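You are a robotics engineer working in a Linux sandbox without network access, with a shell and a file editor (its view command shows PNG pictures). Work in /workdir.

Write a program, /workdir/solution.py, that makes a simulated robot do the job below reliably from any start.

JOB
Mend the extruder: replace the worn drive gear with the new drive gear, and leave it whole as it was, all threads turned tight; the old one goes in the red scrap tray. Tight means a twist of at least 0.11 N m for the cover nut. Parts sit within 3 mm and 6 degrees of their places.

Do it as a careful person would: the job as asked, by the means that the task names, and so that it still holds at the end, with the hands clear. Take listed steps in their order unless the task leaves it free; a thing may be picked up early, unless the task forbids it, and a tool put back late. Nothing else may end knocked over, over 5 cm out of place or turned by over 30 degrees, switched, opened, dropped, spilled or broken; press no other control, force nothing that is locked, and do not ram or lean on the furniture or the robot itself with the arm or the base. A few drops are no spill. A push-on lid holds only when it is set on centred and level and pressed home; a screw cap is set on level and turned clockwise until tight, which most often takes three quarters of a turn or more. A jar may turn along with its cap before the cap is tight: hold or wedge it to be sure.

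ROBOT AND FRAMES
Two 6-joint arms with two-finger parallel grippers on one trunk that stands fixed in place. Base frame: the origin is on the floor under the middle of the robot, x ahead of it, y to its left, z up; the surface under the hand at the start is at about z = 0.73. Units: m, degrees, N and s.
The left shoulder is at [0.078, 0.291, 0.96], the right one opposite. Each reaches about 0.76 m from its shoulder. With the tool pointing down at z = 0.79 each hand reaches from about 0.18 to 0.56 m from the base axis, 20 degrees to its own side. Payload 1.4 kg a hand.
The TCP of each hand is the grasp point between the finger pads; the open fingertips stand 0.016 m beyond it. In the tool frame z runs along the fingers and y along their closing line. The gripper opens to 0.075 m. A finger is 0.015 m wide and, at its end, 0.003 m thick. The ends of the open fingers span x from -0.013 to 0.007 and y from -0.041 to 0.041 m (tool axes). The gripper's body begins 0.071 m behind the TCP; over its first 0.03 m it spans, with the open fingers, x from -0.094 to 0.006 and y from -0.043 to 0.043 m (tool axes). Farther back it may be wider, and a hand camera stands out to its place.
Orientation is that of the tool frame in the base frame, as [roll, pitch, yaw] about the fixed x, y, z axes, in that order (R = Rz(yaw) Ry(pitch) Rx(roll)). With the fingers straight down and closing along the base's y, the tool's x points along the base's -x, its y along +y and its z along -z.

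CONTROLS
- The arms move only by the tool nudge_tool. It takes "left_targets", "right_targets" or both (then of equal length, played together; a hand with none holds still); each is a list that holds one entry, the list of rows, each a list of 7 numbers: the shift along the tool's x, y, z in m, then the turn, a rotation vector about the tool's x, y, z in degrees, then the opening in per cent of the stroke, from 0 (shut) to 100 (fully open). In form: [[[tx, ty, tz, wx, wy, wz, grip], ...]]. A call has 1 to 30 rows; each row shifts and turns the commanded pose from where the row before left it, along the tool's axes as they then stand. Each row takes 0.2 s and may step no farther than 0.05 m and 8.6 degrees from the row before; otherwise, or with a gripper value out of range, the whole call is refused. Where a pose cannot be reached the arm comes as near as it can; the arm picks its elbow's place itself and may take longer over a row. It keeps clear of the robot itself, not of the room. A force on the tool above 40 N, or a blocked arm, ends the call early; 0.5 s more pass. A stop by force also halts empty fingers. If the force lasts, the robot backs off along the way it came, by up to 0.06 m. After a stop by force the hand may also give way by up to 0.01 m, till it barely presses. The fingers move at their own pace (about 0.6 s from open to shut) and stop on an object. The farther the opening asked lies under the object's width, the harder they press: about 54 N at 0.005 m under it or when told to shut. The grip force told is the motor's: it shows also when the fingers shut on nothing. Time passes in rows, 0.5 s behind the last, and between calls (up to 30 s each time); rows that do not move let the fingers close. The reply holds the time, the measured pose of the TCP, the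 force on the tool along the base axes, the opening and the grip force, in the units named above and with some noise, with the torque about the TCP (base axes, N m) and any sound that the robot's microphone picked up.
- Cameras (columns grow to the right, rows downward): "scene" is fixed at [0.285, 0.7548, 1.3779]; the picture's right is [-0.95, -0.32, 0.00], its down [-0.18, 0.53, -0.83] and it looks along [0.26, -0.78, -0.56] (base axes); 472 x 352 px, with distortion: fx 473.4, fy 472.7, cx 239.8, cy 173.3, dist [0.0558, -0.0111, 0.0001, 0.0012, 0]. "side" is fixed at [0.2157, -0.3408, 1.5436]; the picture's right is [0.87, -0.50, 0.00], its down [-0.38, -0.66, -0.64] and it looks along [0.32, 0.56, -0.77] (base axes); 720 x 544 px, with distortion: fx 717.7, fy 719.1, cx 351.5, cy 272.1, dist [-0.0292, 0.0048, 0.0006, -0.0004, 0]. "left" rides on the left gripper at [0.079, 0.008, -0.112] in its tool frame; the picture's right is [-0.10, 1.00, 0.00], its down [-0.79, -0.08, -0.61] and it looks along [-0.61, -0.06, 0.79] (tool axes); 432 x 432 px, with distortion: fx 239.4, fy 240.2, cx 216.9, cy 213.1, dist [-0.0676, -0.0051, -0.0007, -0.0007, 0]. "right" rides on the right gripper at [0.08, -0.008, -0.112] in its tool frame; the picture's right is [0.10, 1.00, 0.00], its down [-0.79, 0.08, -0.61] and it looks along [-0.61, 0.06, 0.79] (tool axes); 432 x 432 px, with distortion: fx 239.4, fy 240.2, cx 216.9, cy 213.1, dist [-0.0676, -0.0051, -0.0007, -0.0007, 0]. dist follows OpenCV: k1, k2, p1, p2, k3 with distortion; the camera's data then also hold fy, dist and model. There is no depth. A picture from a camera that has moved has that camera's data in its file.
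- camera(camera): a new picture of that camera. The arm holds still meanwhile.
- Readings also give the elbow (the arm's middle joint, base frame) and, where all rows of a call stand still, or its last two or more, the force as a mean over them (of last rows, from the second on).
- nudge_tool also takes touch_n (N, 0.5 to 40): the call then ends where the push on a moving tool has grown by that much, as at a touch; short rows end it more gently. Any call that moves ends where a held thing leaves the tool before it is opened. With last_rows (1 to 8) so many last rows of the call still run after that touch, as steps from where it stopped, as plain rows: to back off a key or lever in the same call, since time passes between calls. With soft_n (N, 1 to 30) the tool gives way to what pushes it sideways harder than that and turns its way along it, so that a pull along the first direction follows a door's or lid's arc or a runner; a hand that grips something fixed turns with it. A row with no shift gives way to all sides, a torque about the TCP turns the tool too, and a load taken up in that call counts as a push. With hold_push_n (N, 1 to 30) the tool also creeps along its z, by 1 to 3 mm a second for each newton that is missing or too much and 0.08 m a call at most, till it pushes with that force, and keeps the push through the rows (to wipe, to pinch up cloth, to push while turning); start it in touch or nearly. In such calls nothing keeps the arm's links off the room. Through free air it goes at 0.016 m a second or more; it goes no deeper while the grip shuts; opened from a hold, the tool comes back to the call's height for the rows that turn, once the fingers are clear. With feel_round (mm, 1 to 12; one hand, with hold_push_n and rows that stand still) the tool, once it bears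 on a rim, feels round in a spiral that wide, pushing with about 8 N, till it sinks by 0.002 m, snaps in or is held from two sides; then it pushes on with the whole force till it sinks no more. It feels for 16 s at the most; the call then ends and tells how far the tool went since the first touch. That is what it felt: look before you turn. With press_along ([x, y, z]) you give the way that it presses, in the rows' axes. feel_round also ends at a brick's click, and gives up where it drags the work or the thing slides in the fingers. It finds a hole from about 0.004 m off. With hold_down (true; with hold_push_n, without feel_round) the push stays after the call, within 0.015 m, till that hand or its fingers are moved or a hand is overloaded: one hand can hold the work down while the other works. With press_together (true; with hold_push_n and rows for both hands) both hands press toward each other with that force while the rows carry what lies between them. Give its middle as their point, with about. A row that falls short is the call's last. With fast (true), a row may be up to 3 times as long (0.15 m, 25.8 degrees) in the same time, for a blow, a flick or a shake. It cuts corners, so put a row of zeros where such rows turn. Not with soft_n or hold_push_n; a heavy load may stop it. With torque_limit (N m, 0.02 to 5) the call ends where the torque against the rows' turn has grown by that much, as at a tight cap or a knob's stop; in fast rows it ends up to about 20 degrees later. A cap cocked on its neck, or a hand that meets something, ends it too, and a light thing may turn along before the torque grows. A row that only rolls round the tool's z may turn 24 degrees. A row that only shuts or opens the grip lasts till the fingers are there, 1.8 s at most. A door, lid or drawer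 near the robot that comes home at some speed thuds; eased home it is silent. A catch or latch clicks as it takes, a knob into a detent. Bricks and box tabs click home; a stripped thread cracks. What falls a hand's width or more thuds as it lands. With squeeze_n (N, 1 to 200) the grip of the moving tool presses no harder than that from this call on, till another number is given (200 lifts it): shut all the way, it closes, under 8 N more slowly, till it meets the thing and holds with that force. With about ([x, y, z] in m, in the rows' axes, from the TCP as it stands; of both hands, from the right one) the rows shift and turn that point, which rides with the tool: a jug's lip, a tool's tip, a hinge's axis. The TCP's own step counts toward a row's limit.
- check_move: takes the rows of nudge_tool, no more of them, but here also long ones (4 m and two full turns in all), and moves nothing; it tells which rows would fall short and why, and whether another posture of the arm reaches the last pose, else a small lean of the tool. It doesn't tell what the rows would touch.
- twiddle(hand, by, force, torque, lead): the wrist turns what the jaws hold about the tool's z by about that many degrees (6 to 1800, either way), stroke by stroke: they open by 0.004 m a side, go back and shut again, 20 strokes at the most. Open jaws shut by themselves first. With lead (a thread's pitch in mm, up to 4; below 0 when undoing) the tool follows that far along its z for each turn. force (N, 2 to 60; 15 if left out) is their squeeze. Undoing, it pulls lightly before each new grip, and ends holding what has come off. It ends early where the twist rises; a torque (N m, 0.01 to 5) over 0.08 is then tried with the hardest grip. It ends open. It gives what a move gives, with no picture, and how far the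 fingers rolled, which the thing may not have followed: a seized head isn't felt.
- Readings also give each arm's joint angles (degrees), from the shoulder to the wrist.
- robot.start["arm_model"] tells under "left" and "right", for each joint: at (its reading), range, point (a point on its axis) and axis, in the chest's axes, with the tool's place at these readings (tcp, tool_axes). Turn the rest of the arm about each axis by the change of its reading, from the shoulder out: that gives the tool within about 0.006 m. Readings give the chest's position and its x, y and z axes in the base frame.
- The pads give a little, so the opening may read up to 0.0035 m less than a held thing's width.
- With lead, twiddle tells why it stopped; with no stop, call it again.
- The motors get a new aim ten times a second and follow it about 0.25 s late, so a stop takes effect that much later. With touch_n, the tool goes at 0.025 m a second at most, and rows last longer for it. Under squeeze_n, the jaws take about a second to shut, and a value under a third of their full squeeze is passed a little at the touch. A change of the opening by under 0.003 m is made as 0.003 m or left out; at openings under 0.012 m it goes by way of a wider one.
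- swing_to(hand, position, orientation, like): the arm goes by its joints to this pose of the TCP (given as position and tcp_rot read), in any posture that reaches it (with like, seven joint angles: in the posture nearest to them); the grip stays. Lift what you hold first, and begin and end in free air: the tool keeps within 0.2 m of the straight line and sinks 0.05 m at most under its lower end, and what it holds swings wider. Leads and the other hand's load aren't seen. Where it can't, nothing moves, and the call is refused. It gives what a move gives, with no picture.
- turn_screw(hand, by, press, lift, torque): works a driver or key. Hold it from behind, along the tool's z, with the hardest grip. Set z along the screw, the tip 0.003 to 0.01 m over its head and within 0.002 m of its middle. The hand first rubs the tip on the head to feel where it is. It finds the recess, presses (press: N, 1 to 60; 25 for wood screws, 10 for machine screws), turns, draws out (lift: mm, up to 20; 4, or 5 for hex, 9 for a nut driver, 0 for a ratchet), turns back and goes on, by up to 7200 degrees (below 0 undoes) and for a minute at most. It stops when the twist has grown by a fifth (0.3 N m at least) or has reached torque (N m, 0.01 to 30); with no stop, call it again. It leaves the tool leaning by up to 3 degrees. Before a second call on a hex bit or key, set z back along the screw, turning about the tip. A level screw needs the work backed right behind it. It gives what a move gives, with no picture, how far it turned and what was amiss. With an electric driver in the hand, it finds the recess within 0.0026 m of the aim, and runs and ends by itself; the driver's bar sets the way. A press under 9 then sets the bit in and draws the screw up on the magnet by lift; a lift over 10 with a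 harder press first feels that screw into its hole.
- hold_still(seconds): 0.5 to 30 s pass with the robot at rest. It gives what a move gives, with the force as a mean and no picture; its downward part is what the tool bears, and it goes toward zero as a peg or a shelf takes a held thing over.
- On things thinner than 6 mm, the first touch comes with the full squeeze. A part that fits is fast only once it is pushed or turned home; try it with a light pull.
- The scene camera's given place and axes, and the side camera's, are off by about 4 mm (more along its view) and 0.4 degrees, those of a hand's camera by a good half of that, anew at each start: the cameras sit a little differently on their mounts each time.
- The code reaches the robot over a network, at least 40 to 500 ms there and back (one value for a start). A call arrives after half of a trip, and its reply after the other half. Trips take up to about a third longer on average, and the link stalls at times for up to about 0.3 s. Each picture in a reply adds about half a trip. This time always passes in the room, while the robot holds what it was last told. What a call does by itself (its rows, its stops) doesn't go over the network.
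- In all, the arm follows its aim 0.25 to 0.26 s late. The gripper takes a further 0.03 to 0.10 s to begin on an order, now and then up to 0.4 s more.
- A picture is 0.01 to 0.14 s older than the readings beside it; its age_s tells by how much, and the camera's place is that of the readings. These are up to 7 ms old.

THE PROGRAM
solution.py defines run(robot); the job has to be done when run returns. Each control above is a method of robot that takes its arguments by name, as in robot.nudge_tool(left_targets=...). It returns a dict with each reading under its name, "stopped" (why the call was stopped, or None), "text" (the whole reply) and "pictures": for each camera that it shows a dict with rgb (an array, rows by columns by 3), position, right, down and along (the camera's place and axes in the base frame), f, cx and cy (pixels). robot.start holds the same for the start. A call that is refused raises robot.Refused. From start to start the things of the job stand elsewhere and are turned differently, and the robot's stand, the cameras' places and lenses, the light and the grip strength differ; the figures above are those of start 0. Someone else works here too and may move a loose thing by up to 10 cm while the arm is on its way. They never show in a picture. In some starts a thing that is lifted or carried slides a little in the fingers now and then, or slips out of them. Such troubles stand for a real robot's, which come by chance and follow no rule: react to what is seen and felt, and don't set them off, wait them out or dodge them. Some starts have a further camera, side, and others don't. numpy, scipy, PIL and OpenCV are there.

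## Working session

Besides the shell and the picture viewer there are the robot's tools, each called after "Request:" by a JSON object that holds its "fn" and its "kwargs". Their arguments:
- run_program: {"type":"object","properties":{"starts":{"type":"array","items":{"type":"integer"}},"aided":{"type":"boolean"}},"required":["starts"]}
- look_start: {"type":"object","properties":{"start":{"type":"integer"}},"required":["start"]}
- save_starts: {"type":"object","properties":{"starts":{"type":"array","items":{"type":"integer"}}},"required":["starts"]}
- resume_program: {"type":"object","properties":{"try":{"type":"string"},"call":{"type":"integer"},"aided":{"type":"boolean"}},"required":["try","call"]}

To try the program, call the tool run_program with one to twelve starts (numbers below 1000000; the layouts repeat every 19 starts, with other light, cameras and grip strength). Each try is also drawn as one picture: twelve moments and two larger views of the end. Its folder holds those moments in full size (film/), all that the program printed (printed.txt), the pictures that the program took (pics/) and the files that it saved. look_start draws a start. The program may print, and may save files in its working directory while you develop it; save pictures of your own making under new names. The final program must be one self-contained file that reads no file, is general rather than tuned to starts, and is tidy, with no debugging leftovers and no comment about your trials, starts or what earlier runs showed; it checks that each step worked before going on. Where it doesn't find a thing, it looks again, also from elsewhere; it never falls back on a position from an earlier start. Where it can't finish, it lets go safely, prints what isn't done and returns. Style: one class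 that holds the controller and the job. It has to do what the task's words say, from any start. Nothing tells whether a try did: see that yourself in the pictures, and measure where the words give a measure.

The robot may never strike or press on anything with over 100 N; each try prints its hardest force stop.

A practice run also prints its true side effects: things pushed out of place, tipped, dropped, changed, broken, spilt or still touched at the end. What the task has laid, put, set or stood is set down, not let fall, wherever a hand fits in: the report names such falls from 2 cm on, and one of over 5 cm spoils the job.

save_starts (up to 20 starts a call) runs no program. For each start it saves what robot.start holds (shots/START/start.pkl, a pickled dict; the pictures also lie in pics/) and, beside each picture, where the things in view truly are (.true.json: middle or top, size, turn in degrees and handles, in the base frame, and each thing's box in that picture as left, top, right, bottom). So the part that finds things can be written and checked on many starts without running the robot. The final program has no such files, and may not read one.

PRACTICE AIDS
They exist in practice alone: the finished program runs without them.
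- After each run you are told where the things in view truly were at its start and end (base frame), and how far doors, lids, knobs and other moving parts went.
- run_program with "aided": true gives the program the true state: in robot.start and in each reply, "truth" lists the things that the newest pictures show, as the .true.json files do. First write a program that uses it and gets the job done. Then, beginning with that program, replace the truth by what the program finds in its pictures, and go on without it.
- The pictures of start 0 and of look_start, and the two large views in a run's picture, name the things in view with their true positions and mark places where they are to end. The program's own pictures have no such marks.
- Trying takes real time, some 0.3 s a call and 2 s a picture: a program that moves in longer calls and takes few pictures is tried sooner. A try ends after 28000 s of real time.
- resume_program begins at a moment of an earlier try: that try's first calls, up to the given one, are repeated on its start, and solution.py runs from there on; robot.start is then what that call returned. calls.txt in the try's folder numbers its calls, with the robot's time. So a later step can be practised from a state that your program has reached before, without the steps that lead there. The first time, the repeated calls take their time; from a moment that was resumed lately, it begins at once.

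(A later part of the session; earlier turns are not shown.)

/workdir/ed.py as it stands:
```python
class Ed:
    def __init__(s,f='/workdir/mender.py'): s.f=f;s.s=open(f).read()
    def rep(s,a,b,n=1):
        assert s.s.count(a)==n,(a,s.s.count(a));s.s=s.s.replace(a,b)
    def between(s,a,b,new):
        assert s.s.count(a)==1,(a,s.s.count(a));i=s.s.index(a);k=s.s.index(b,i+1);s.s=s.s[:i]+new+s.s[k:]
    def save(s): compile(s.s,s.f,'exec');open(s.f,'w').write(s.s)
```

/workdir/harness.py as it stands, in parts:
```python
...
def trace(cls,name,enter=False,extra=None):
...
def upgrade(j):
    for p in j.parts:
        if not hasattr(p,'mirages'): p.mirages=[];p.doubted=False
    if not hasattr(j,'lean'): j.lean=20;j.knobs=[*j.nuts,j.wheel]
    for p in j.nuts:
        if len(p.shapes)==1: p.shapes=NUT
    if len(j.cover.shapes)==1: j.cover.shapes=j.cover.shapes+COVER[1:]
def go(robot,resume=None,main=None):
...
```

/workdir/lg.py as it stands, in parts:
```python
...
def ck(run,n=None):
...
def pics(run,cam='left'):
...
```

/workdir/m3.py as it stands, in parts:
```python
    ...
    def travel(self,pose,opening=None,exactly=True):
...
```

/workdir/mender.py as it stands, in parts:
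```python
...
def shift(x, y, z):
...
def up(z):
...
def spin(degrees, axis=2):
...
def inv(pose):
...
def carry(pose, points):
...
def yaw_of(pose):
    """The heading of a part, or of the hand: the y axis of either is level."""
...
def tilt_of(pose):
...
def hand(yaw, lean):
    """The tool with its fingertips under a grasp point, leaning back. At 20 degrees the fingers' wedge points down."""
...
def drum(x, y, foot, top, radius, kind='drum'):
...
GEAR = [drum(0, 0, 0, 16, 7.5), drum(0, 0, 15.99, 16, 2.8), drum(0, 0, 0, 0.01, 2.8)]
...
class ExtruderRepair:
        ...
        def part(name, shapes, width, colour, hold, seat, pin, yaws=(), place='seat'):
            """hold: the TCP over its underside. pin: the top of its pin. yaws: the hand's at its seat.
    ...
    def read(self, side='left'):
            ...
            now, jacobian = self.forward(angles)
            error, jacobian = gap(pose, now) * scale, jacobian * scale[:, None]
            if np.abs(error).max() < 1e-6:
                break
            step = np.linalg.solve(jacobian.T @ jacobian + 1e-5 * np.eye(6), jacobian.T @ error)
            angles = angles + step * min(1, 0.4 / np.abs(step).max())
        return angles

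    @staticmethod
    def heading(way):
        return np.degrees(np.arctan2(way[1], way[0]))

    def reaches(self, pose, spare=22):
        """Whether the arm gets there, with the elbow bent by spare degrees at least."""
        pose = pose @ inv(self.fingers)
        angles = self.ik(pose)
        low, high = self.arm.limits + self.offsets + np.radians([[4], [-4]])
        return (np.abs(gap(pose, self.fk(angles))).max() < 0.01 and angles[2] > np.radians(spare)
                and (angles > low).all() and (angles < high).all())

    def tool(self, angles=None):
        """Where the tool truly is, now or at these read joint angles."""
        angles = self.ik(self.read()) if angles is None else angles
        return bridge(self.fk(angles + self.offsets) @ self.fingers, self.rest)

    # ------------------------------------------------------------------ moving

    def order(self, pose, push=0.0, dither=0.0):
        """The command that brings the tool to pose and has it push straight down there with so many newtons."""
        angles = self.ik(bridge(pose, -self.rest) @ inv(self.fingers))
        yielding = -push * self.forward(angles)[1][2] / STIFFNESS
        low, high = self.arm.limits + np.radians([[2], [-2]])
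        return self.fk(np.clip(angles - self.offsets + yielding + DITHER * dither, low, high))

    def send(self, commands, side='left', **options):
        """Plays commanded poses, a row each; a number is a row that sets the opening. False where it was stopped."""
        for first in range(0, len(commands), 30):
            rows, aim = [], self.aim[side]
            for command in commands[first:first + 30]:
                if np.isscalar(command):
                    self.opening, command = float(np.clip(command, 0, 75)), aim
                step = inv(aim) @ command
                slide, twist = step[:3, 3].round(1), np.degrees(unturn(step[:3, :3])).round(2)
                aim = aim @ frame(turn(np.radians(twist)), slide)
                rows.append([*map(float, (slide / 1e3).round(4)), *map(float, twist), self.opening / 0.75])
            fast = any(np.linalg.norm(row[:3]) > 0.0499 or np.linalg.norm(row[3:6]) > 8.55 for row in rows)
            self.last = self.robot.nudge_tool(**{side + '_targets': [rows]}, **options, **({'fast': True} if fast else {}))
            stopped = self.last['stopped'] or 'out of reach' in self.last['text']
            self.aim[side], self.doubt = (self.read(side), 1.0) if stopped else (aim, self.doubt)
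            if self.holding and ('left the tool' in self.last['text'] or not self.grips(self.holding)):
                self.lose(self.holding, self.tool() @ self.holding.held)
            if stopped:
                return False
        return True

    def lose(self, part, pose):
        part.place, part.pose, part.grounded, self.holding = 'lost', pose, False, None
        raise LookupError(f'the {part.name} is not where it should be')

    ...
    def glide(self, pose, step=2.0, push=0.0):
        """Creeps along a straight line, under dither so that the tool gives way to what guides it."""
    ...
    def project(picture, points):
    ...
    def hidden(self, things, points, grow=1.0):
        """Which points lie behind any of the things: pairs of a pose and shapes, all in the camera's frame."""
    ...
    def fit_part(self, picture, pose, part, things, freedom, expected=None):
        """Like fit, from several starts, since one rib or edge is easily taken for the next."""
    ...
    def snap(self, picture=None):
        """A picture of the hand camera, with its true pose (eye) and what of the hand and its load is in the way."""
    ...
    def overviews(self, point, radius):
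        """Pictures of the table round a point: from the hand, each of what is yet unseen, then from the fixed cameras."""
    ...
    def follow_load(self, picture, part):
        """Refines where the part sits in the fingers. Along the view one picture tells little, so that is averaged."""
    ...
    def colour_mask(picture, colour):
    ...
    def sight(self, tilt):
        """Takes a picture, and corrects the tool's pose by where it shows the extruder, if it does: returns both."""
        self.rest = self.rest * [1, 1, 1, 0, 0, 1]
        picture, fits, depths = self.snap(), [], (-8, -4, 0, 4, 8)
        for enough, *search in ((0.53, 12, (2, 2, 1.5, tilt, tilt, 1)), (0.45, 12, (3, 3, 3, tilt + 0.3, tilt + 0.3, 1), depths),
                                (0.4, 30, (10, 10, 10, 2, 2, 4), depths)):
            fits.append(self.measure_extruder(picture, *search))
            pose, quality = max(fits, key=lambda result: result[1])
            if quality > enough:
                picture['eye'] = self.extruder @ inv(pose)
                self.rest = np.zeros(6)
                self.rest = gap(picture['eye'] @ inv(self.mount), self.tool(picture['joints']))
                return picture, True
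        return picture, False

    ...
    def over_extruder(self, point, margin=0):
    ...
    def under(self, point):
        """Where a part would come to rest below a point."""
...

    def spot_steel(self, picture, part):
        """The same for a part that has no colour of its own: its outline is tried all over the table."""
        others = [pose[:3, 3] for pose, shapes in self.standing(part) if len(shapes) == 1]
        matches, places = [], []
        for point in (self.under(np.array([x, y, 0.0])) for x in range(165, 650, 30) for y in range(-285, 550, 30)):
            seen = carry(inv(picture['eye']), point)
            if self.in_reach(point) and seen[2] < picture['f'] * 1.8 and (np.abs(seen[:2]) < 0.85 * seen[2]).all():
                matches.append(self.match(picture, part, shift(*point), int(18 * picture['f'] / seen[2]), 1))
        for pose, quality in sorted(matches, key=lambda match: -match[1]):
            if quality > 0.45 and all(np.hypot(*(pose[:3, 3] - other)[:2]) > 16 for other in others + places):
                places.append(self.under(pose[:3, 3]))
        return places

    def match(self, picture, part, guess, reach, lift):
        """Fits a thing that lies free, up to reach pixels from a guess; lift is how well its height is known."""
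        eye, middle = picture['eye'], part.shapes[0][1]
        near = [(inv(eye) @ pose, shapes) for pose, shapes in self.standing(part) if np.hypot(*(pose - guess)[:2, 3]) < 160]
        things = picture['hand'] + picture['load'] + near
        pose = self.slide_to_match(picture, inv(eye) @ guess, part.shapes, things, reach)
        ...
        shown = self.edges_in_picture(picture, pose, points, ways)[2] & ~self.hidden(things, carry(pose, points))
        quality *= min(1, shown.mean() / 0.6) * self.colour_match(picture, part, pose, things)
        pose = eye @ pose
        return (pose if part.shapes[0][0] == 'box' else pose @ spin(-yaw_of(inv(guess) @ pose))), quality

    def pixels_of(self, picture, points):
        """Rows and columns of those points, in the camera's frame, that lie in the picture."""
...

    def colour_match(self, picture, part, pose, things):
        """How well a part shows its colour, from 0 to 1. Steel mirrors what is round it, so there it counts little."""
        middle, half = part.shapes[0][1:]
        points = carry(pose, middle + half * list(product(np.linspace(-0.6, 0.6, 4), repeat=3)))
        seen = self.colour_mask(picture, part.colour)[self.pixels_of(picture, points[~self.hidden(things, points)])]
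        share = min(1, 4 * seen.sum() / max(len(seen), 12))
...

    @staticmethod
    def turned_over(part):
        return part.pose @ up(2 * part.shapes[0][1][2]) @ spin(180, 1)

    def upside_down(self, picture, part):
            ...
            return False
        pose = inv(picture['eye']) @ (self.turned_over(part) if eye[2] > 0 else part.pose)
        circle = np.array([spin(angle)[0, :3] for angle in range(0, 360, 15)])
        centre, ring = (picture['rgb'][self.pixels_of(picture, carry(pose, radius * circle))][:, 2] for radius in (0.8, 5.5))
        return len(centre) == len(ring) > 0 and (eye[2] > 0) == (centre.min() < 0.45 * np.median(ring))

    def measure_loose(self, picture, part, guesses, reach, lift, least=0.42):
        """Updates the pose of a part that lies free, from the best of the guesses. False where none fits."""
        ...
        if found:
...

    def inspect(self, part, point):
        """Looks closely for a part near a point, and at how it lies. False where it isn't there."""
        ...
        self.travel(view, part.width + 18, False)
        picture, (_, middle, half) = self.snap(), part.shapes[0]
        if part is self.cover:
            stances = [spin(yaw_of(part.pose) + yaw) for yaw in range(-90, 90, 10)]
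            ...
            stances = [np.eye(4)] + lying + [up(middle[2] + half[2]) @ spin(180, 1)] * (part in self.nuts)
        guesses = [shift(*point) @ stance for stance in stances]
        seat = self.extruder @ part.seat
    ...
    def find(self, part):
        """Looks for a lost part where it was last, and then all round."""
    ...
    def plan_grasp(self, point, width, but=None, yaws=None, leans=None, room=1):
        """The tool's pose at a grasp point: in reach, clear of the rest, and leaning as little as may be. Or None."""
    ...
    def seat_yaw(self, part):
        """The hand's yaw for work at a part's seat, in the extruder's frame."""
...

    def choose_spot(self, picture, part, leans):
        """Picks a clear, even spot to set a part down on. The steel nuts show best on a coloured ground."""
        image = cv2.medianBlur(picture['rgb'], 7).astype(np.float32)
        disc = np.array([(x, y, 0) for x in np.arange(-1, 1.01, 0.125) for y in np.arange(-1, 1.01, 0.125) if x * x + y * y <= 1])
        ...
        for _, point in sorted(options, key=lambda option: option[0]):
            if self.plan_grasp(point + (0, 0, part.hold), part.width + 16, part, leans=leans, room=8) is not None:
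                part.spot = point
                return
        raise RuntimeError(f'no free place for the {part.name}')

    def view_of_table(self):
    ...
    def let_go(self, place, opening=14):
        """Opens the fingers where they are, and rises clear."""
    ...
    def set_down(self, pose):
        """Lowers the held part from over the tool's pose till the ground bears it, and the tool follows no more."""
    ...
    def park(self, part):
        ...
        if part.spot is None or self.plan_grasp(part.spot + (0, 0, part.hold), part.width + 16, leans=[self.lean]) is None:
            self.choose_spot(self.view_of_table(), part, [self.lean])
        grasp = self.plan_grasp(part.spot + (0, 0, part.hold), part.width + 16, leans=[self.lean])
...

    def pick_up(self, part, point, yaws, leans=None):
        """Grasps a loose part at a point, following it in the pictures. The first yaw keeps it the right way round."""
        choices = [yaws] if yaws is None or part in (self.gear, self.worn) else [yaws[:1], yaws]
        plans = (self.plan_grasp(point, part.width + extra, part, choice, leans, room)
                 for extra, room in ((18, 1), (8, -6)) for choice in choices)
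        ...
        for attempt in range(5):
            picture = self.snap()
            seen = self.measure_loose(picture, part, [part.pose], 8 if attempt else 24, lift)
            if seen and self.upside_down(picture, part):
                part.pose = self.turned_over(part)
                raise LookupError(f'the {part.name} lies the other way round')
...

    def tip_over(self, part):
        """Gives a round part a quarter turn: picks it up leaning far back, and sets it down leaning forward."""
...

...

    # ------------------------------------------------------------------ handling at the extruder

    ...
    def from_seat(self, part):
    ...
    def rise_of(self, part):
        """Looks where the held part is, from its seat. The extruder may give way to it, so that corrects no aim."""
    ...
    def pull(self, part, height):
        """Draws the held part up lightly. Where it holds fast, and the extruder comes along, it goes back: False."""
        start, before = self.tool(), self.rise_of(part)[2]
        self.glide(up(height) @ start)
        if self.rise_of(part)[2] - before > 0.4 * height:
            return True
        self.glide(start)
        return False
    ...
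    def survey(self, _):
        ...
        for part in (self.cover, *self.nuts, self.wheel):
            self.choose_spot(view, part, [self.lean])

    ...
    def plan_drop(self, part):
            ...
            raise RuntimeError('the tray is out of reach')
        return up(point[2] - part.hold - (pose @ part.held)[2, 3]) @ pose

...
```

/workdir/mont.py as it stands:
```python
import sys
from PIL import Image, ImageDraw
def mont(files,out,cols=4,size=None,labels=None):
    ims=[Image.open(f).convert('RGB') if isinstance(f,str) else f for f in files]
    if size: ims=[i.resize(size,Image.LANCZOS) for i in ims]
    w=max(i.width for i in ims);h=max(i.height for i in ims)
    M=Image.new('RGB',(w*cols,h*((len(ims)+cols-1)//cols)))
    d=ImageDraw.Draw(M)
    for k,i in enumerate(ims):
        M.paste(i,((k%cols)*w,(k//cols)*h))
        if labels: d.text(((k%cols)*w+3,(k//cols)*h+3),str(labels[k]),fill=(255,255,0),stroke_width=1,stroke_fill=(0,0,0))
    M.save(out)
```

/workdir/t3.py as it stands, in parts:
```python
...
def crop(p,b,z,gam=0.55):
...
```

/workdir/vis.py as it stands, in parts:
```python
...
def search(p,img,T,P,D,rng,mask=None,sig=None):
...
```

View /workdir/pics/v.png

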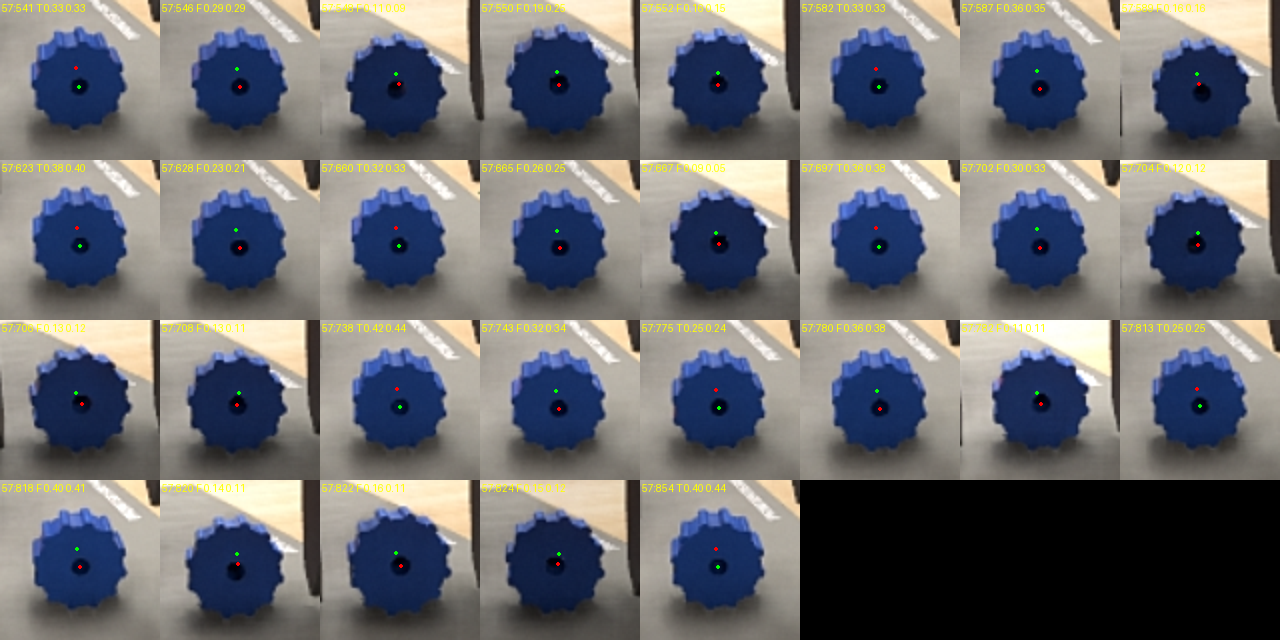

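```bash
cd /workdir && export OMP_NUM_THREADS=1 OPENBLAS_NUM_THREADS=1 && python3 - <<'E'
from ed import Ed
e=Ed()
# pull test
e.rep('''        start, before = self.tool(), self.rise_of(part)[2]
        self.glide(up(height) @ start)
        if self.rise_of(part)[2] - before > 0.4 * height:
            return True
''','''        def seen_and_felt():
            return (self.rise_of(part)[2] + self.from_seat(part)[2]) / 2

        start, before = self.tool(), seen_and_felt()
        self.glide(up(height) @ start)
        if seen_and_felt() - before > 0.42 * height:
            return True
''')
e.rep('((0.53, 12, (2, 2, 1.5, tilt, tilt, 1)), (0.45, 12,','((0.47, 12, (2, 2, 1.5, tilt, tilt, 1)), (0.45, 12,')
# bore
e.between('''        centre, ring = (picture['rgb']''','''    def measure_loose''','''        bore, ring = (picture['rgb'][self.pixels_of(picture, carry(pose, np.kron(radii, circle)))][:, 2]
                      for radii in ([[0.8], [1.6], [2.4]], [[5.5]]))
        return len(bore) == 3 * len(ring) > 0 and (eye[2] > 0) == (np.percentile(bore, 10) < 0.62 * np.median(ring))

''')
# stances
e.rep('''    def spot_steel(self, picture, part):
''','''    def stances(self, part, step):
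        """The ways in which a round part may rest on the ground: upright, and on its side at headings a step apart."""
        _, middle, half = part.shapes[0]
        return [np.eye(4)] + [up(half[0]) @ spin(yaw) @ spin(90, 1) @ up(-middle[2]) for yaw in range(0, 180, step)]

    def spot_steel(self, picture, part):
''')
e.rep('''                matches.append(self.match(picture, part, shift(*point), int(18 * picture['f'] / seen[2]), 1))
''','''                reach = int(18 * picture['f'] / seen[2])
                matches += [self.match(picture, part, shift(*point) @ stance, reach, 1) for stance in self.stances(part, 60)]
''')
e.rep('''        for pose, quality in sorted(matches, key=lambda match: -match[1]):
            if quality > 0.45 and all(np.hypot(*(pose[:3, 3] - other)[:2]) > 16 for other in others + places):
                places.append(self.under(pose[:3, 3]))
''','''        for pose, quality in sorted(matches, key=lambda match: -match[1]):
            middle = carry(pose, part.shapes[0][1])
            if quality > 0.45 and all(np.hypot(*(middle - other)[:2]) > 16 for other in others + places):
                places.append(self.under(middle))
''')
e.between('''        picture, (_, middle, half) = self.snap(), part.shapes[0]
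''','''        guesses = [shift(*point) @ stance''','''        picture = self.snap()
        stances = [spin(yaw_of(part.pose) + yaw) for yaw in range(-90, 90, 10)] if part is self.cover else self.stances(part, 15)
        stances += [self.turned_over(part, stance) for stance in stances if part in self.nuts]
''')
e.rep('''    def turned_over(part):
        return part.pose @ up(2 * part.shapes[0][1][2]) @ spin(180, 1)
''','''    def turned_over(part, pose):
        return pose @ up(2 * part.shapes[0][1][2]) @ spin(180, 1)
''')
e.rep('self.turned_over(part)','self.turned_over(part, part.pose)',3)
# plausibility
e.rep('''        quality *= min(1, shown.mean() / 0.6) * self.colour_match(picture, part, pose, things)
        pose = eye @ pose
''','''        quality *= min(1, shown.mean() / 0.6) * self.colour_match(picture, part, pose, things) * self.borne(part, eye @ pose)
        pose = eye @ pose
''')
e.rep('''    def pixels_of(self''','''    def borne(self, part, pose):
        """Whether the ground, the extruder or the part's pin could bear it at that pose."""
        middle = carry(pose, part.shapes[0][1])
        from_pin = np.hypot(*carry(inv(self.extruder @ part.seat), middle)[:2])
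        return middle[2] < self.under(middle)[2] + 30 or from_pin < part.shapes[0][2][1] + 2

    def pixels_of(self''')
e.between('''        seen = self.colour_mask(picture, part.colour)[self.pixels_of''','''    @staticmethod
    def turned_over''','''        pixels = self.pixels_of(picture, points[~self.hidden(things, points)])
        own, brass = (self.colour_mask(picture, colour)[pixels].sum() / max(len(pixels[0]), 12) for colour in (part.colour, 'brass'))
        if part is self.worn and brass > 0.4:
            return 0
        return 0.8 + 0.2 * min(1, 4 * own) if 'steel' in part.colour else min(1, 4 * own)

''')
# spots
e.rep('''    def choose_spot(self, picture, part, leans):
        """Picks a clear, even spot to set a part down on. The steel nuts show best on a coloured ground."""
''','''    def choose_spot(self, picture, part, holds):
        """Picks a clear, even spot to set a part down on. The steel nuts show best on a coloured ground.

        Returns a yaw of the hand at which there is room for all the holds: pairs of a further yaw and a lean.
        """
''')
e.rep('''            if self.plan_grasp(point + (0, 0, part.hold), part.width + 16, part, leans=leans, room=8) is not None:
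                part.spot = point
                return
''','''            for yaw in self.heading(point[:2] - self.arm.points[0, :2]) + np.array(sorted(range(-90, 91, 15), key=abs)):
                if all(self.plan_grasp(point + (0, 0, part.hold), part.width + 16, part, [yaw + further], [lean], 8) is not None
                       for further, lean in holds):
                    part.spot = point
                    return yaw
''')
e.rep('self.choose_spot(self.view_of_table(), part, [self.lean])','self.choose_spot(self.view_of_table(), part, [(0, self.lean)])')
e.rep('self.choose_spot(view, part, [self.lean])','self.choose_spot(view, part, [(0, self.lean)])')
e.rep('''        """Grasps a loose part at a point, following it in the pictures. The first yaw keeps it the right way round."""
        choices = [yaws] if yaws is None or part in (self.gear, self.worn) else [yaws[:1], yaws]
''','''        """Grasps a loose part at a point, following it in the pictures. The first yaw keeps the cover the right way round."""
        choices = [yaws[:1], yaws] if part is self.cover else [yaws]
''')
e.between('''    def tip_over(self, part):''','''    # ------------------------------------------------------------------ handling at the extruder''','''    @staticmethod
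    def lowest(part, pose):
        """The height of a round part's lowest point."""
        _, middle, half = part.shapes[0]
        return carry(pose, middle)[2] - half[0] * np.hypot(*pose[:2, 2]) - half[2] * abs(pose[2, 2])

    def fallen_grasp(self, part, sides):
        """The grasp point of a fallen part, and the yaws that look along its axis from these sides; 0 is its top's."""
        point = np.r_[carry(part.pose, part.shapes[0][1])[:2], self.lowest(part, part.pose) + 18]
        return point, None if tilt_of(part.pose) > 135 else self.heading(-part.pose[:2, 2]) + np.array(sides)

    def tip_over(self, part):
        """Gives a fallen part a quarter turn: picks it up leaning far back, and sets it down leaning forward.

        Where there is no room for that, it is only moved to where there is.
        """
        back, forward = 45, -38
        ways = [([0] if part in self.knobs else [0, 180], back, forward)] + [([side], lean, lean) for lean in (20, 35, 5) for side in (0, 180)]
        for sides, first, last in ways:
            point, yaws = self.fallen_grasp(part, sides)
            if self.plan_grasp(point, part.width + 8, part, yaws, [first], -2) is not None:
                break
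        yaw = self.choose_spot(self.view_of_table(), part, [(0, last), (sides[0], back)])
        self.pick_up(part, point, yaws, [first])
        pose = shift(*part.spot) @ hand(yaw, last)
        pose = up(part.spot[2] - self.lowest(part, pose @ part.held)) @ pose
        self.travel(up(12) @ pose)
        self.set_down(pose)
        self.let_go('lost')
        self.find(part)

    def fetch(self, part):
        """Picks a loose part up, the right way up. The worn gear may stay as it lies."""
        for _ in range(6):
            if tilt_of(part.pose) < 35:
                yaws = yaw_of(part.pose) + self.seat_yaw(part) + np.array([0, 180]) if part is self.cover else None
                return self.pick_up(part, part.pose[:3, 3] + (0, 0, part.hold), yaws)
            if part is self.worn:
                return self.pick_up(part, *self.fallen_grasp(part, range(0, 360, 90)))
            self.tip_over(part)
        raise RuntimeError(f'the {part.name} does not stay upright')

''')
e.rep('''        return up(point[2] - part.hold - (pose @ part.held)[2, 3]) @ pose''','''        return up(point[2] - part.hold - self.lowest(part, pose @ part.held)) @ pose''')
e.save()
E
python3 - <<'E'
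from lg import *
j=ck('039_start55',200);print(np.degrees(j.arm.limits))
E
python3 y1.py 039_start56:124 >/dev/null; python3 - <<'E'
from lg import *
ims=[]
for run,n in(('039_start56',124),('039_start58',118),('039_start61',134),('039_start61',140),('039_start51',128),('039_start53',133)):
    j=ck(run,n);p={p['n']:p for p in pics(run)}[n]
    t=[t for t in p['truth'] if t['name']==('new drive gear' if n==133 else 'worn drive gear') and 'centre' in t][0]
    u=j.project(p,carry(inv(p['eye']),np.array(t['centre'])*1e3)).astype(int)
    ims.append(Image.fromarray(p['rgb']).crop([*(u-45),*(u+45)]).resize((400,400),Image.BICUBIC).rotate(180))
m=Image.new('RGB',(1200,800))
for k,i in enumerate(ims): m.paste(i,(k%3*400,k//3*400))
m.save('pics/v.png')
E
```

```text
[[-148.  -88.    2.  -88.    2. -118.]
 [ 173.  118.  175.   88.  178.  118.]]
```

View /workdir/pics/v.png

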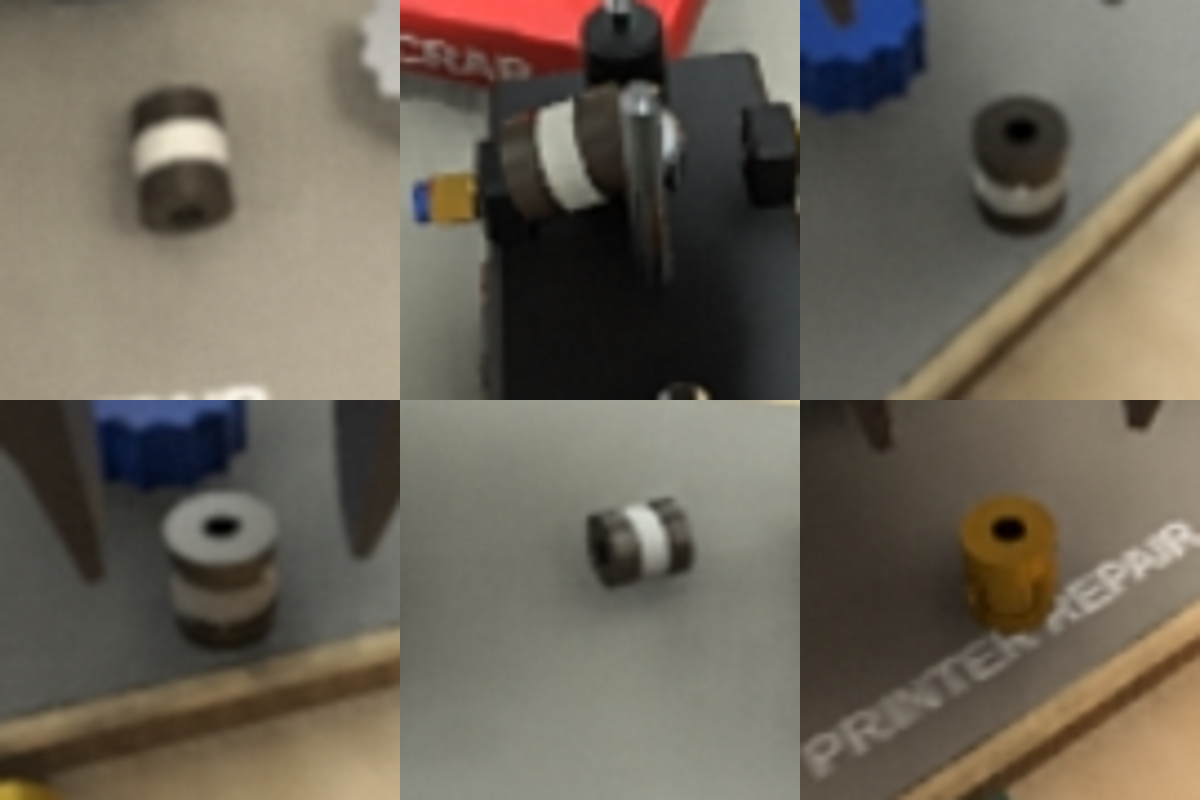

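```bash
cd /workdir && export OMP_NUM_THREADS=1 OPENBLAS_NUM_THREADS=1 && cat > y5.py <<'E'
"offline: spot_steel and inspect's matching for the worn gear, with and without a band"
from lg import *
import time,copy
from multiprocessing import Pool
def one(a):
    run,n,kind=a;j=ck(run,n);p={p['n']:p for p in pics(run)}[n];j.worn.place='lost';j.holding=None
    t=np.array([t for t in p['truth'] if t['name']==('new drive gear' if kind=='new' else 'worn drive gear') and 'centre' in t][0]['centre'])*1e3
    s=f'{run}:{n} {kind} true {t}'
    for shapes in(GEAR,GEAR+[drum(0,0,5.2,10.8,7.5)]):
        j.worn.shapes=shapes;t0=time.time()
        if kind=='far':
            r=j.spot_steel(p,j.worn);s+='\n     '+' '.join('%.0f'%np.hypot(*(x-t)[:2]) for x in r)+' (%.0fs)'%(time.time()-t0)
        else:
            pt=j.under(t) if kind!='none' else j.under(t+(25,25,0))
            G=[shift(*pt)@st for st in j.stances(j.worn,15)];seat=j.extruder@j.worn.seat
            if j.over_extruder(pt,10): G+=[seat@up(r) for r in np.linspace(0,j.worn.entry,4)]
            T,q=max((j.match(p,j.worn,g,26,3) for g in G),key=lambda m:m[1]);s+='  | q%.2f d%s t%.0f'%(q,carry(T,(0,0,8))-t,tilt_of(T))
    return s
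A=[('039_start53',129,'far'),('039_start56',129,'far'),('039_start51',141,'far'),('039_start58',127,'far'),('039_start61',132,'far')]
A+=[(r,n,k) for r,n in(('039_start56',124),('039_start58',118),('039_start61',134),('039_start61',140),('039_start51',128)) for k in('near','none')]+[('039_start53',131,'new'),('039_start53',133,'new')]
with Pool(2) as P: print('\n'.join(P.map(one,A,1)))
E
time python3 y5.py
```

```text
039_start53:129 far true [482. -39. 747.]
     4 518 279 298 237 105 261 244 286 521 114 255 108 395 156 152 (15s)
     4 105 (20s)
039_start56:129 far true [463.  52. 747.]
     152 236 41 3 193 212 61 196 229 318 74 178 202 220 163 83 41 312 135 (15s)
     2 74 69 (19s)
039_start51:141 far true [573. -10. 747.]
     74 128 9 374 518 102 90 59 337 394 414 178 376 314 75 368 345 47 382 (17s)
     8 128 83 179 75 (17s)
039_start58:127 far true [534. 171. 801.]
     238 128 137 140 112 108 47 195 106 (16s)
     109 237 43 138 109 (17s)
039_start61:132 far true [429.  -7. 747.]
     10 46 155 112 95 72 121 105 191 112 204 63 111 (15s)
     2 63 113 73 95 120 17 171 (17s)
039_start56:124 near true [463.  52. 747.]  | q0.73 d[4.21 1.74 3.54] t91  | q0.79 d[4.67 1.73 2.37] t91
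039_start56:124 none true [463.  52. 747.]  | q0.31 d[15.2   4.57  4.73] t90  | q0.32 d[6.64 6.06 3.9 ] t90
039_start58:118 near true [534. 171. 801.]  | q0.59 d[ -0.8  -13.06  -5.89] t90  | q0.52 d[ -1.21 -12.76  -5.18] t91
039_start58:118 none true [534. 171. 801.]  | q0.43 d[ -5.27 -17.57  -6.41] t0  | q0.33 d[-1.59  3.13  8.03] t0
039_start61:134 near true [429.  -7. 747.]  | q0.80 d[-0.7  -5.29  3.01] t0  | q0.86 d[-0.44 -5.55  2.7 ] t0
039_start61:134 none true [429.  -7. 747.]  | q0.39 d[33.62 -2.58  3.81] t90  | q0.27 d[30.4  -4.65  4.1 ] t0
039_start61:140 near true [429.  -7. 747.]  | q0.91 d[-1.05 -3.95  4.02] t0  | q0.92 d[-0.48 -4.1   3.59] t0
039_start61:140 none true [429.  -7. 747.]  | q0.22 d[23.11  6.98  4.  ] t90  | q0.13 d[29.16 11.04  4.16] t89
039_start51:128 near true [573. -10. 747.]  | q0.79 d[ 9.46 -6.53  7.53] t91  | q0.82 d[10.11 -6.39  6.98] t91
039_start51:128 none true [573. -10. 747.]  | q0.54 d[ 9.33 -2.09  5.17] t89  | q0.82 d[10.33 -6.36  6.83] t92
039_start53:131 new true [438.  77. 747.]  | q0.57 d[10.16 -9.66  7.42] t88  | q0.52 d[10.2  -9.68  7.38] t88
039_start53:133 new true [438.  77. 747.]  | q0.57 d[ 11.4  -10.74   6.33] t88  | q0.52 d[ 11.4  -10.74   6.33] t88
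real	1m40.241s
user	2m45.148s
sys	0m1.069s
```

```bash
cd /workdir && export OMP_NUM_THREADS=1 OPENBLAS_NUM_THREADS=1 && python3 - <<'E'
import glob,re,numpy as np
rows={}
for f in sorted(glob.glob('runs/03[1-9]_*/trace.txt')):
    L=open(f).read().split('\n');pt=None
    for l in L:
        m=re.search(r'inspect\((.*),\[([^\]]*)\]\)$',l)
        if m: pt=np.array(m[2].split(),float)
        m=re.search(r'measure_loose\(pic,([a-z ]+?) ?\d?,26,3,0.55\) -> (\w+).* q(\S+)(?: TRUE \[([^\]]*)\] y\S+ t(\d+))?',l)
        if m and m[4]:
            d=np.hypot(*(np.array(m[4].split(),float)-pt)[:2])
            rows.setdefault((m[1],'near' if d<14 else 'mid' if d<30 else 'far'),[]).append((float(m[3]),int(m[5])))
for k,v in sorted(rows.items()): print(k,' '.join('%.2f%s'%(q,'L' if 50<t<130 else '') for q,t in sorted(v)))
E
cat > y6.py <<'E'
from lg import *
import re
for f in sorted(glob.glob('runs/03[459]_*/trace.txt')):
    run=f.split('/')[1];L=[l for l in open(f) if 'follow_load(pic,worn gear' in l or 'measure_loose(pic,worn gear' in l and 'True' in l and run[-2:]=='61']
    if not L: continue
    ns={int(l.split()[0]) for l in L};j=ck(run,min(ns));o=[]
    for p in pics(run):
        if p['n'] in ns:
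            F=[x for x in p.get('fits',[]) if x[0] in('load','loose')]
            if not F: continue
            T=F[-1][1];pts=carry(T,np.array([0,0,8])+np.array([7.5,7.5,8])*list(product(np.linspace(-0.6,0.6,4),repeat=3)))
            px=j.pixels_of(p,pts[~j.hidden(p['hand'],pts)]);b=j.colour_mask(p,'brass')[px].mean()
            q=[j.fit_part(p,T,SimpleNamespace(shapes=s),p['hand'],(3,3,3,.1,.1,20)) for s in(GEAR,GEAR+[drum(0,0,5.2,10.8,7.5)])]
            o.append('b%.2f q%.2f>%.2f d%.1f'%(b,q[0][1],q[1][1],np.linalg.norm(q[0][0][:3,3]-q[1][0][:3,3])))
    print(run,' | '.join(o[:4]))
E
python3 y6.py
```

```text
('cover', 'far') 0.02
('cover', 'near') 0.96 1.00 1.00 1.00 1.00 1.00
('cover nut', 'far') 0.10 0.27L 0.28L 0.29 0.29 0.30L 0.31 0.32L 0.34L 0.35 0.35 0.40 0.41L 0.41L 0.42 0.44L 0.44 0.47L 0.48L
('cover nut', 'mid') 0.31 0.35L 0.57L 0.61 0.61L 0.64 0.76 0.76L 0.86
('cover nut', 'near') 0.39L 0.45 0.47L 0.47L 0.49 0.49L 0.49L 0.50 0.51L 0.52 0.52L 0.57 0.57L 0.60 0.62L 0.63 0.65 0.65L 0.66 0.66L 0.68L 0.69L 0.70 0.70 0.72 0.74L 0.75 0.75 0.76L 0.77 0.79 0.80 0.80 0.80 0.82 0.83 0.84 0.85 0.86 0.86 0.87 0.87 0.91
('feed wheel', 'far') 0.00 0.00
('feed wheel', 'mid') 0.42 0.99
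('feed wheel', 'near') 0.89 0.90 0.91 0.92 0.92 0.93L 0.93 0.94 0.94L 0.95 0.95L 0.96L 0.96 0.96 0.97L 0.97L 0.97L 0.97 0.97 0.97 0.98L 0.98 0.98 0.98 0.98 1.00L
('new gear', 'far') 0.00 0.00 0.00 0.00 0.00 0.00 0.00 0.00 0.22 0.46
('new gear', 'mid') 0.33 0.40 0.44 0.49 0.92L 0.93 0.94 0.94 0.95 0.95L 0.97 0.97 0.98
('new gear', 'near') 0.34 0.84L 0.88L 0.88L 0.89 0.89 0.89 0.90 0.92 0.92 0.92 0.93 0.93 0.93 0.93 0.93 0.93L 0.94 0.94 0.94 0.94 0.95 0.95 0.95 0.95 0.96 0.96 0.96 0.96 0.96 0.96 0.97 0.98 0.98 0.98 0.98 0.98 0.98 0.98
('worn gear', 'far') 0.02L 0.33L 0.41 0.55L 0.55L 0.72L 0.74L
('worn gear', 'mid') 0.50L
('worn gear', 'near') 0.80
034_start14 b0.00 q0.61>0.59 d1.2 | b0.00 q0.98>0.92 d0.3 | b0.00 q0.98>0.96 d0.2
034_start15 b0.00 q0.52>0.52 d1.9 | b0.03 q0.97>0.81 d0.4 | b0.00 q0.76>0.78 d0.5
034_start17 b0.00 q0.57>0.59 d1.4 | b0.00 q1.00>0.97 d0.6 | b0.00 q0.92>0.82 d1.2
034_start19 b0.00 q0.52>0.61 d0.5 | b0.00 q0.90>0.93 d0.5 | b0.00 q0.94>0.95 d0.3
034_start23 b0.00 q0.55>0.60 d2.1 | b0.00 q0.93>0.92 d0.6 | b0.00 q1.00>1.00 d0.1
034_start25 b0.00 q0.60>0.59 d3.0 | b0.00 q0.95>0.83 d3.3 | b0.00 q0.97>0.89 d0.3 | b0.00 q0.96>0.91 d0.2
034_start28 b0.00 q0.54>0.53 d0.3 | b0.00 q0.88>0.86 d0.4 | b0.00 q0.99>0.97 d0.5
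034_start3 b0.00 q0.61>0.66 d1.5 | b0.00 q0.98>0.93 d1.6 | b0.00 q0.94>0.96 d2.1
034_start31 b0.00 q0.51>0.62 d2.8 | b0.00 q0.96>0.95 d0.2 | b0.00 q0.98>0.95 d0.3 | b0.00 q0.95>0.88 d0.2
034_start32 b0.00 q0.60>0.65 d2.1 | b0.00 q1.00>0.90 d0.3 | b0.00 q0.93>0.99 d0.4
034_start35 b0.00 q0.59>0.61 d5.1 | b0.00 q1.00>0.97 d0.6 | b0.00 q0.98>0.88 d0.3 | b0.00 q0.90>0.88 d0.3
035_start14 b0.00 q0.63>0.57 d3.4 | b0.00 q1.00>0.96 d0.5 | b0.00 q1.00>0.95 d0.8 | b0.00 q0.99>0.93 d0.0
035_start20 b0.00 q0.50>0.62 d4.6 | b0.00 q0.98>0.94 d0.5 | b0.00 q0.99>0.88 d0.4
035_start22 b0.00 q0.61>0.65 d2.6 | b0.00 q0.91>0.88 d0.1 | b0.00 q0.89>0.88 d0.4 | b0.00 q0.93>0.88 d1.2
035_start27 b0.00 q0.55>0.53 d0.7 | b0.00 q0.98>0.92 d0.7 | b0.00 q0.87>0.87 d0.5
035_start28 b0.00 q0.65>0.62 d2.1 | b0.00 q1.00>0.96 d0.3 | b0.00 q1.00>0.98 d0.5
035_start29 b0.00 q0.55>0.59 d1.4 | b0.00 q0.94>0.91 d0.7 | b0.00 q0.89>0.89 d0.4
035_start30 b0.00 q0.61>0.63 d2.8 | b0.00 q0.95>0.90 d0.4 | b0.00 q0.98>0.92 d0.3 | b0.00 q0.94>0.89 d0.4
035_start31 b0.00 q0.61>0.62 d3.0 | b0.00 q0.95>0.92 d0.4 | b0.00 q0.93>0.88 d0.2
035_start33 b0.00 q0.65>0.63 d1.1 | b0.00 q0.98>0.90 d0.0 | b0.00 q0.98>0.90 d0.5 | b0.00 q0.98>0.90 d0.3
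035_start34 b0.00 q0.64>0.64 d1.1 | b0.00 q0.93>0.88 d0.5 | b0.00 q0.98>0.92 d0.3
035_start36 b0.00 q0.57>0.58 d2.0 | b0.00 q1.00>0.96 d0.4 | b0.00 q0.90>0.81 d0.3
035_start37 b0.00 q0.55>0.58 d2.5 | b0.00 q1.00>0.96 d0.7 | b0.00 q0.89>0.88 d0.1
039_start50 b0.00 q0.42>0.48 d1.5 | b0.00 q0.94>0.96 d0.3 | b0.00 q0.89>0.94 d0.7
039_start51 b0.00 q0.60>0.56 d2.1 | b0.98 q0.97>0.77 d0.2 | b0.13 q0.90>0.73 d0.0
039_start52 b0.00 q0.57>0.61 d2.5 | b0.00 q1.00>0.96 d0.4 | b0.00 q1.00>0.96 d0.4 | b0.00 q1.00>0.95 d0.3
039_start53 b0.00 q0.55>0.59 d1.5 | b0.82 q0.98>0.76 d0.0 | b0.11 q0.83>0.61 d0.0
039_start54 b0.00 q0.53>0.54 d1.6 | b0.00 q0.87>0.85 d0.3 | b0.00 q0.97>0.89 d0.7
039_start55 b0.00 q0.54>0.59 d2.1 | b0.00 q1.00>0.95 d0.7 | b0.00 q0.93>0.87 d0.2
039_start56 b0.00 q0.58>0.65 d3.0 | b0.98 q0.95>0.71 d0.2 | b0.24 q0.80>0.63 d0.2
039_start57 b0.00 q0.45>0.54 d1.1 | b0.00 q0.89>0.93 d0.3 | b0.00 q0.94>0.92 d0.6
039_start58 b0.00 q0.42>0.46 d1.3 | b0.93 q0.93>0.75 d0.0 | b0.93 q0.91>0.75 d0.0 | b0.93 q0.91>0.74 d0.0
039_start59 b0.00 q0.49>0.52 d0.2 | b0.00 q0.99>0.95 d0.3 | b0.00 q0.95>0.91 d0.3 | b0.00 q0.95>0.91 d0.2
039_start60 b0.00 q0.63>0.60 d3.3 | b0.00 q0.96>0.94 d0.5 | b0.00 q0.93>0.84 d0.8
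039_start61 b0.00 q0.27>0.36 d1.1 | b0.00 q0.80>0.86 d0.4 | b0.00 q0.85>0.92 d0.4 | b0.00 q0.89>0.94 d1.0
```

```bash
cd /workdir && export OMP_NUM_THREADS=1 OPENBLAS_NUM_THREADS=1 && cat > y7.py <<'E'
from lg import *
S=[]
for run in('035_start14','035_start20','035_start28','035_start36','039_start52','039_start55','039_start61','034_start15'):
    ns=sorted({int(l.split()[0]) for l in open(f'runs/{run}/trace.txt') if 'follow_load(pic,worn gear' in l})[1:3];j=ck(run,min(ns))
    S+=[(j,p,[x for x in p['fits'] if x[0]=='load'][-1][1]) for p in pics(run) if p['n'] in ns]
for lo in(4.5,5,5.5,6):
    print(lo,[round(np.mean([j.fit_part(p,T,SimpleNamespace(shapes=GEAR+[drum(0,0,lo,hi,7.5)]),p['hand'],(3,3,3,.1,.1,20))[1] for j,p,T in S]),3) for hi in(10,10.5,11,11.5)])
E
python3 y7.py
```

```text
4.5 [np.float64(0.767), np.float64(0.807), np.float64(0.832), np.float64(0.771)]
5 [np.float64(0.826), np.float64(0.852), np.float64(0.845), np.float64(0.785)]
5.5 [np.float64(0.904), np.float64(0.928), np.float64(0.952), np.float64(0.885)]
6 [np.float64(0.893), np.float64(0.941), np.float64(0.966), np.float64(0.911)]
```

```bash
cd /workdir && export OMP_NUM_THREADS=1 OPENBLAS_NUM_THREADS=1 && python3 - <<'E'
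from ed import Ed
e=Ed()
e.rep('''COVER = [box''','''WORN_BAND = [drum(0, 0, 5.8, 10.9, 7.5)]
COVER = [box''')
e.rep("part('worn gear', GEAR, 15","part('worn gear', GEAR + WORN_BAND, 15")
e.rep("if part is self.worn and brass > 0.4:","if part is self.worn and brass > 0.08:")
e.rep('''    def inspect(self, part, point):
''','''    def inspect(self, part, point, least=0.55):
''')
e.rep("guesses, 26, 3, 0.55)","guesses, 26, 3, least)")
e.rep('''        stances += [self.turned_over(part, stance) for stance in stances if part in self.nuts]
''','''        stances += [self.turned_over(part, stance) for stance in stances if part in (self.worn, *self.nuts)]
''')
e.rep('''        """Looks for a lost part where it was last, and then all round."""''','''        """Looks for a lost part where it was last, and then all round. A place that several views name needs less proof."""''')
e.between('''        tried = []
''','''        raise RuntimeError(f'the {part.name} is not to be found')''','''        tried = [] if last is None else [last]
        for picture in self.overviews(*((self.extruder[:3, 3] - (80, 0, 0), 220) if last is None else (last, 130))):
            points = (self.spot_steel if 'steel' in part.colour else self.spot_coloured)(picture, part)
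            visits = [(point, sum(np.linalg.norm(point - old) < 12 for old in tried)) for point in points]
            for point, count in [visit for visit in visits if visit[1] < 3][:3]:
                tried.append(point)
                if self.inspect(part, point, 0.55 - 0.07 * count):
                    return
''')
e.save()
E
sed -i 's/    if len(j.cover.shapes)==1: j.cover.shapes=j.cover.shapes+COVER\[1:\]/&\n    if len(j.worn.shapes)==3: j.worn.shapes=j.worn.shapes+WORN_BAND/' harness.py
cat > y8.py <<'E'
"offline: are there spots for tipping in every layout?"
from lg import *
import time
from multiprocessing import Pool
def one(run):
    fs=sorted(int(f.split('_')[-1][:-4]) for f in glob.glob(f'runs/{run}/ck_*.pkl'));j=ck(run,fs[1]);P=[p for p in pics(run) if p['n']<=fs[1]][-1]
    s=run+' E%.0f'%j.extruder[1,3]
    for part in(j.nuts[0],j.wheel,j.gear):
        old=part.spot
        for holds in([(0,-38),(0,45)],[(0,20),(180,45)]):
            t=time.time()
            try: y=j.choose_spot(P,part,holds);s+=' | %.0f,%.0f y%.0f %.0fs'%(*part.spot[:2],y,time.time()-t)
            except RuntimeError: s+=' | NONE %.0fs'%(time.time()-t)
        part.spot=old
    return s
with Pool(2) as P: print('\n'.join(P.map(one,[f'039_start{k}' for k in range(50,62)]+['035_start%d'%k for k in(27,28,29,30,14,20,22)],1)))
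E
time python3 y8.py
```

```text
039_start50 E75 | 358,135 y-89 0s | 358,135 y-119 0s | 313,60 y-103 1s | 313,60 y-133 1s | 373,60 y-112 0s | 373,60 y-127 0s
039_start51 E74 | 373,134 y-103 0s | 373,134 y-118 0s | 313,44 y-120 0s | 313,44 y-135 1s | 388,59 y-111 0s | 388,59 y-126 0s
039_start52 E74 | 321,59 y-118 1s | 321,59 y-133 1s | 306,44 y-121 0s | 306,44 y-136 0s | 381,59 y-112 1s | 381,59 y-127 0s
039_start53 E76 | 322,61 y-117 0s | 322,61 y-132 0s | 367,211 y-76 0s | 367,211 y-106 0s | 382,61 y-112 0s | 382,61 y-127 0s
039_start54 E80 | 376,140 y-102 0s | 376,140 y-117 0s | 331,50 y-118 1s | 331,50 y-133 1s | 391,65 y-110 0s | 391,65 y-125 0s
039_start55 E83 | 365,143 y-87 0s | 365,143 y-117 0s | 365,218 y-75 0s | 365,218 y75 0s | 380,68 y-111 0s | 380,68 y-126 0s
039_start56 E82 | 368,217 y-75 0s | 368,217 y-105 0s | 368,217 y-75 0s | 368,217 y-105 0s | 383,67 y-111 0s | 383,67 y-126 0s
039_start57 E129 | 371,189 y-80 0s | 371,189 y-110 0s | 311,54 y-119 1s | 311,54 y-134 1s | 371,264 y-67 1s | 536,324 y93 1s
039_start58 E175 | 365,235 y-72 0s | 365,235 y-102 0s | 335,145 y-89 0s | 335,145 y-119 0s | 320,70 y-101 3s | 530,370 y98 2s
039_start59 E176 | 356,236 y33 0s | 356,236 y-102 0s | 326,146 y-75 0s | 326,146 y-120 0s | 521,401 y-78 2s | 536,371 y98 1s
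039_start60 E78 | 372,138 y-87 0s | 372,138 y-117 0s | 372,213 y-76 0s | 372,213 y-106 0s | 387,63 y-111 0s | 387,63 y-126 0s
039_start61 E78 | 366,138 y-88 0s | 366,138 y-118 0s | 306,48 y-106 1s | 306,48 y-136 1s | 381,63 y-111 0s | 381,63 y-126 0s
035_start27 E79 | 378,139 y-102 0s | 378,139 y-117 0s | 318,49 y-119 0s | 318,49 y-134 0s | 393,64 y-125 0s | 393,64 y-125 0s
035_start28 E83 | 356,143 y-88 0s | 356,143 y62 0s | 296,53 y-106 1s | 551,278 y87 1s | 371,68 y-112 0s | 371,68 y-127 0s
035_start29 E134 | 372,194 y-79 0s | 372,194 y-109 0s | 342,104 y-95 0s | 342,104 y-125 0s | 312,179 y-71 2s | 537,329 y93 2s
035_start30 E131 | 377,191 y-79 0s | 377,191 y-109 0s | 347,101 y-110 0s | 347,101 y-125 0s | 377,266 y-66 1s | 377,266 y-96 2s
035_start14 E74 | 368,59 y-113 0s | 368,59 y-128 0s | 308,29 y-122 0s | 308,29 y-137 1s | 488,209 y78 1s | 488,209 y-102 1s
035_start20 E175 | 365,235 y-72 0s | 365,235 y-102 0s | 335,145 y-89 0s | 335,145 y-119 0s | 320,70 y-101 3s | 530,370 y98 2s
035_start22 E76 | 373,136 y-103 0s | 373,136 y-118 0s | 313,46 y-120 1s | 313,46 y-135 1s | 388,61 y-111 0s | 388,61 y-126 0s
real	0m30.008s
user	0m57.384s
sys	0m0.882s
```

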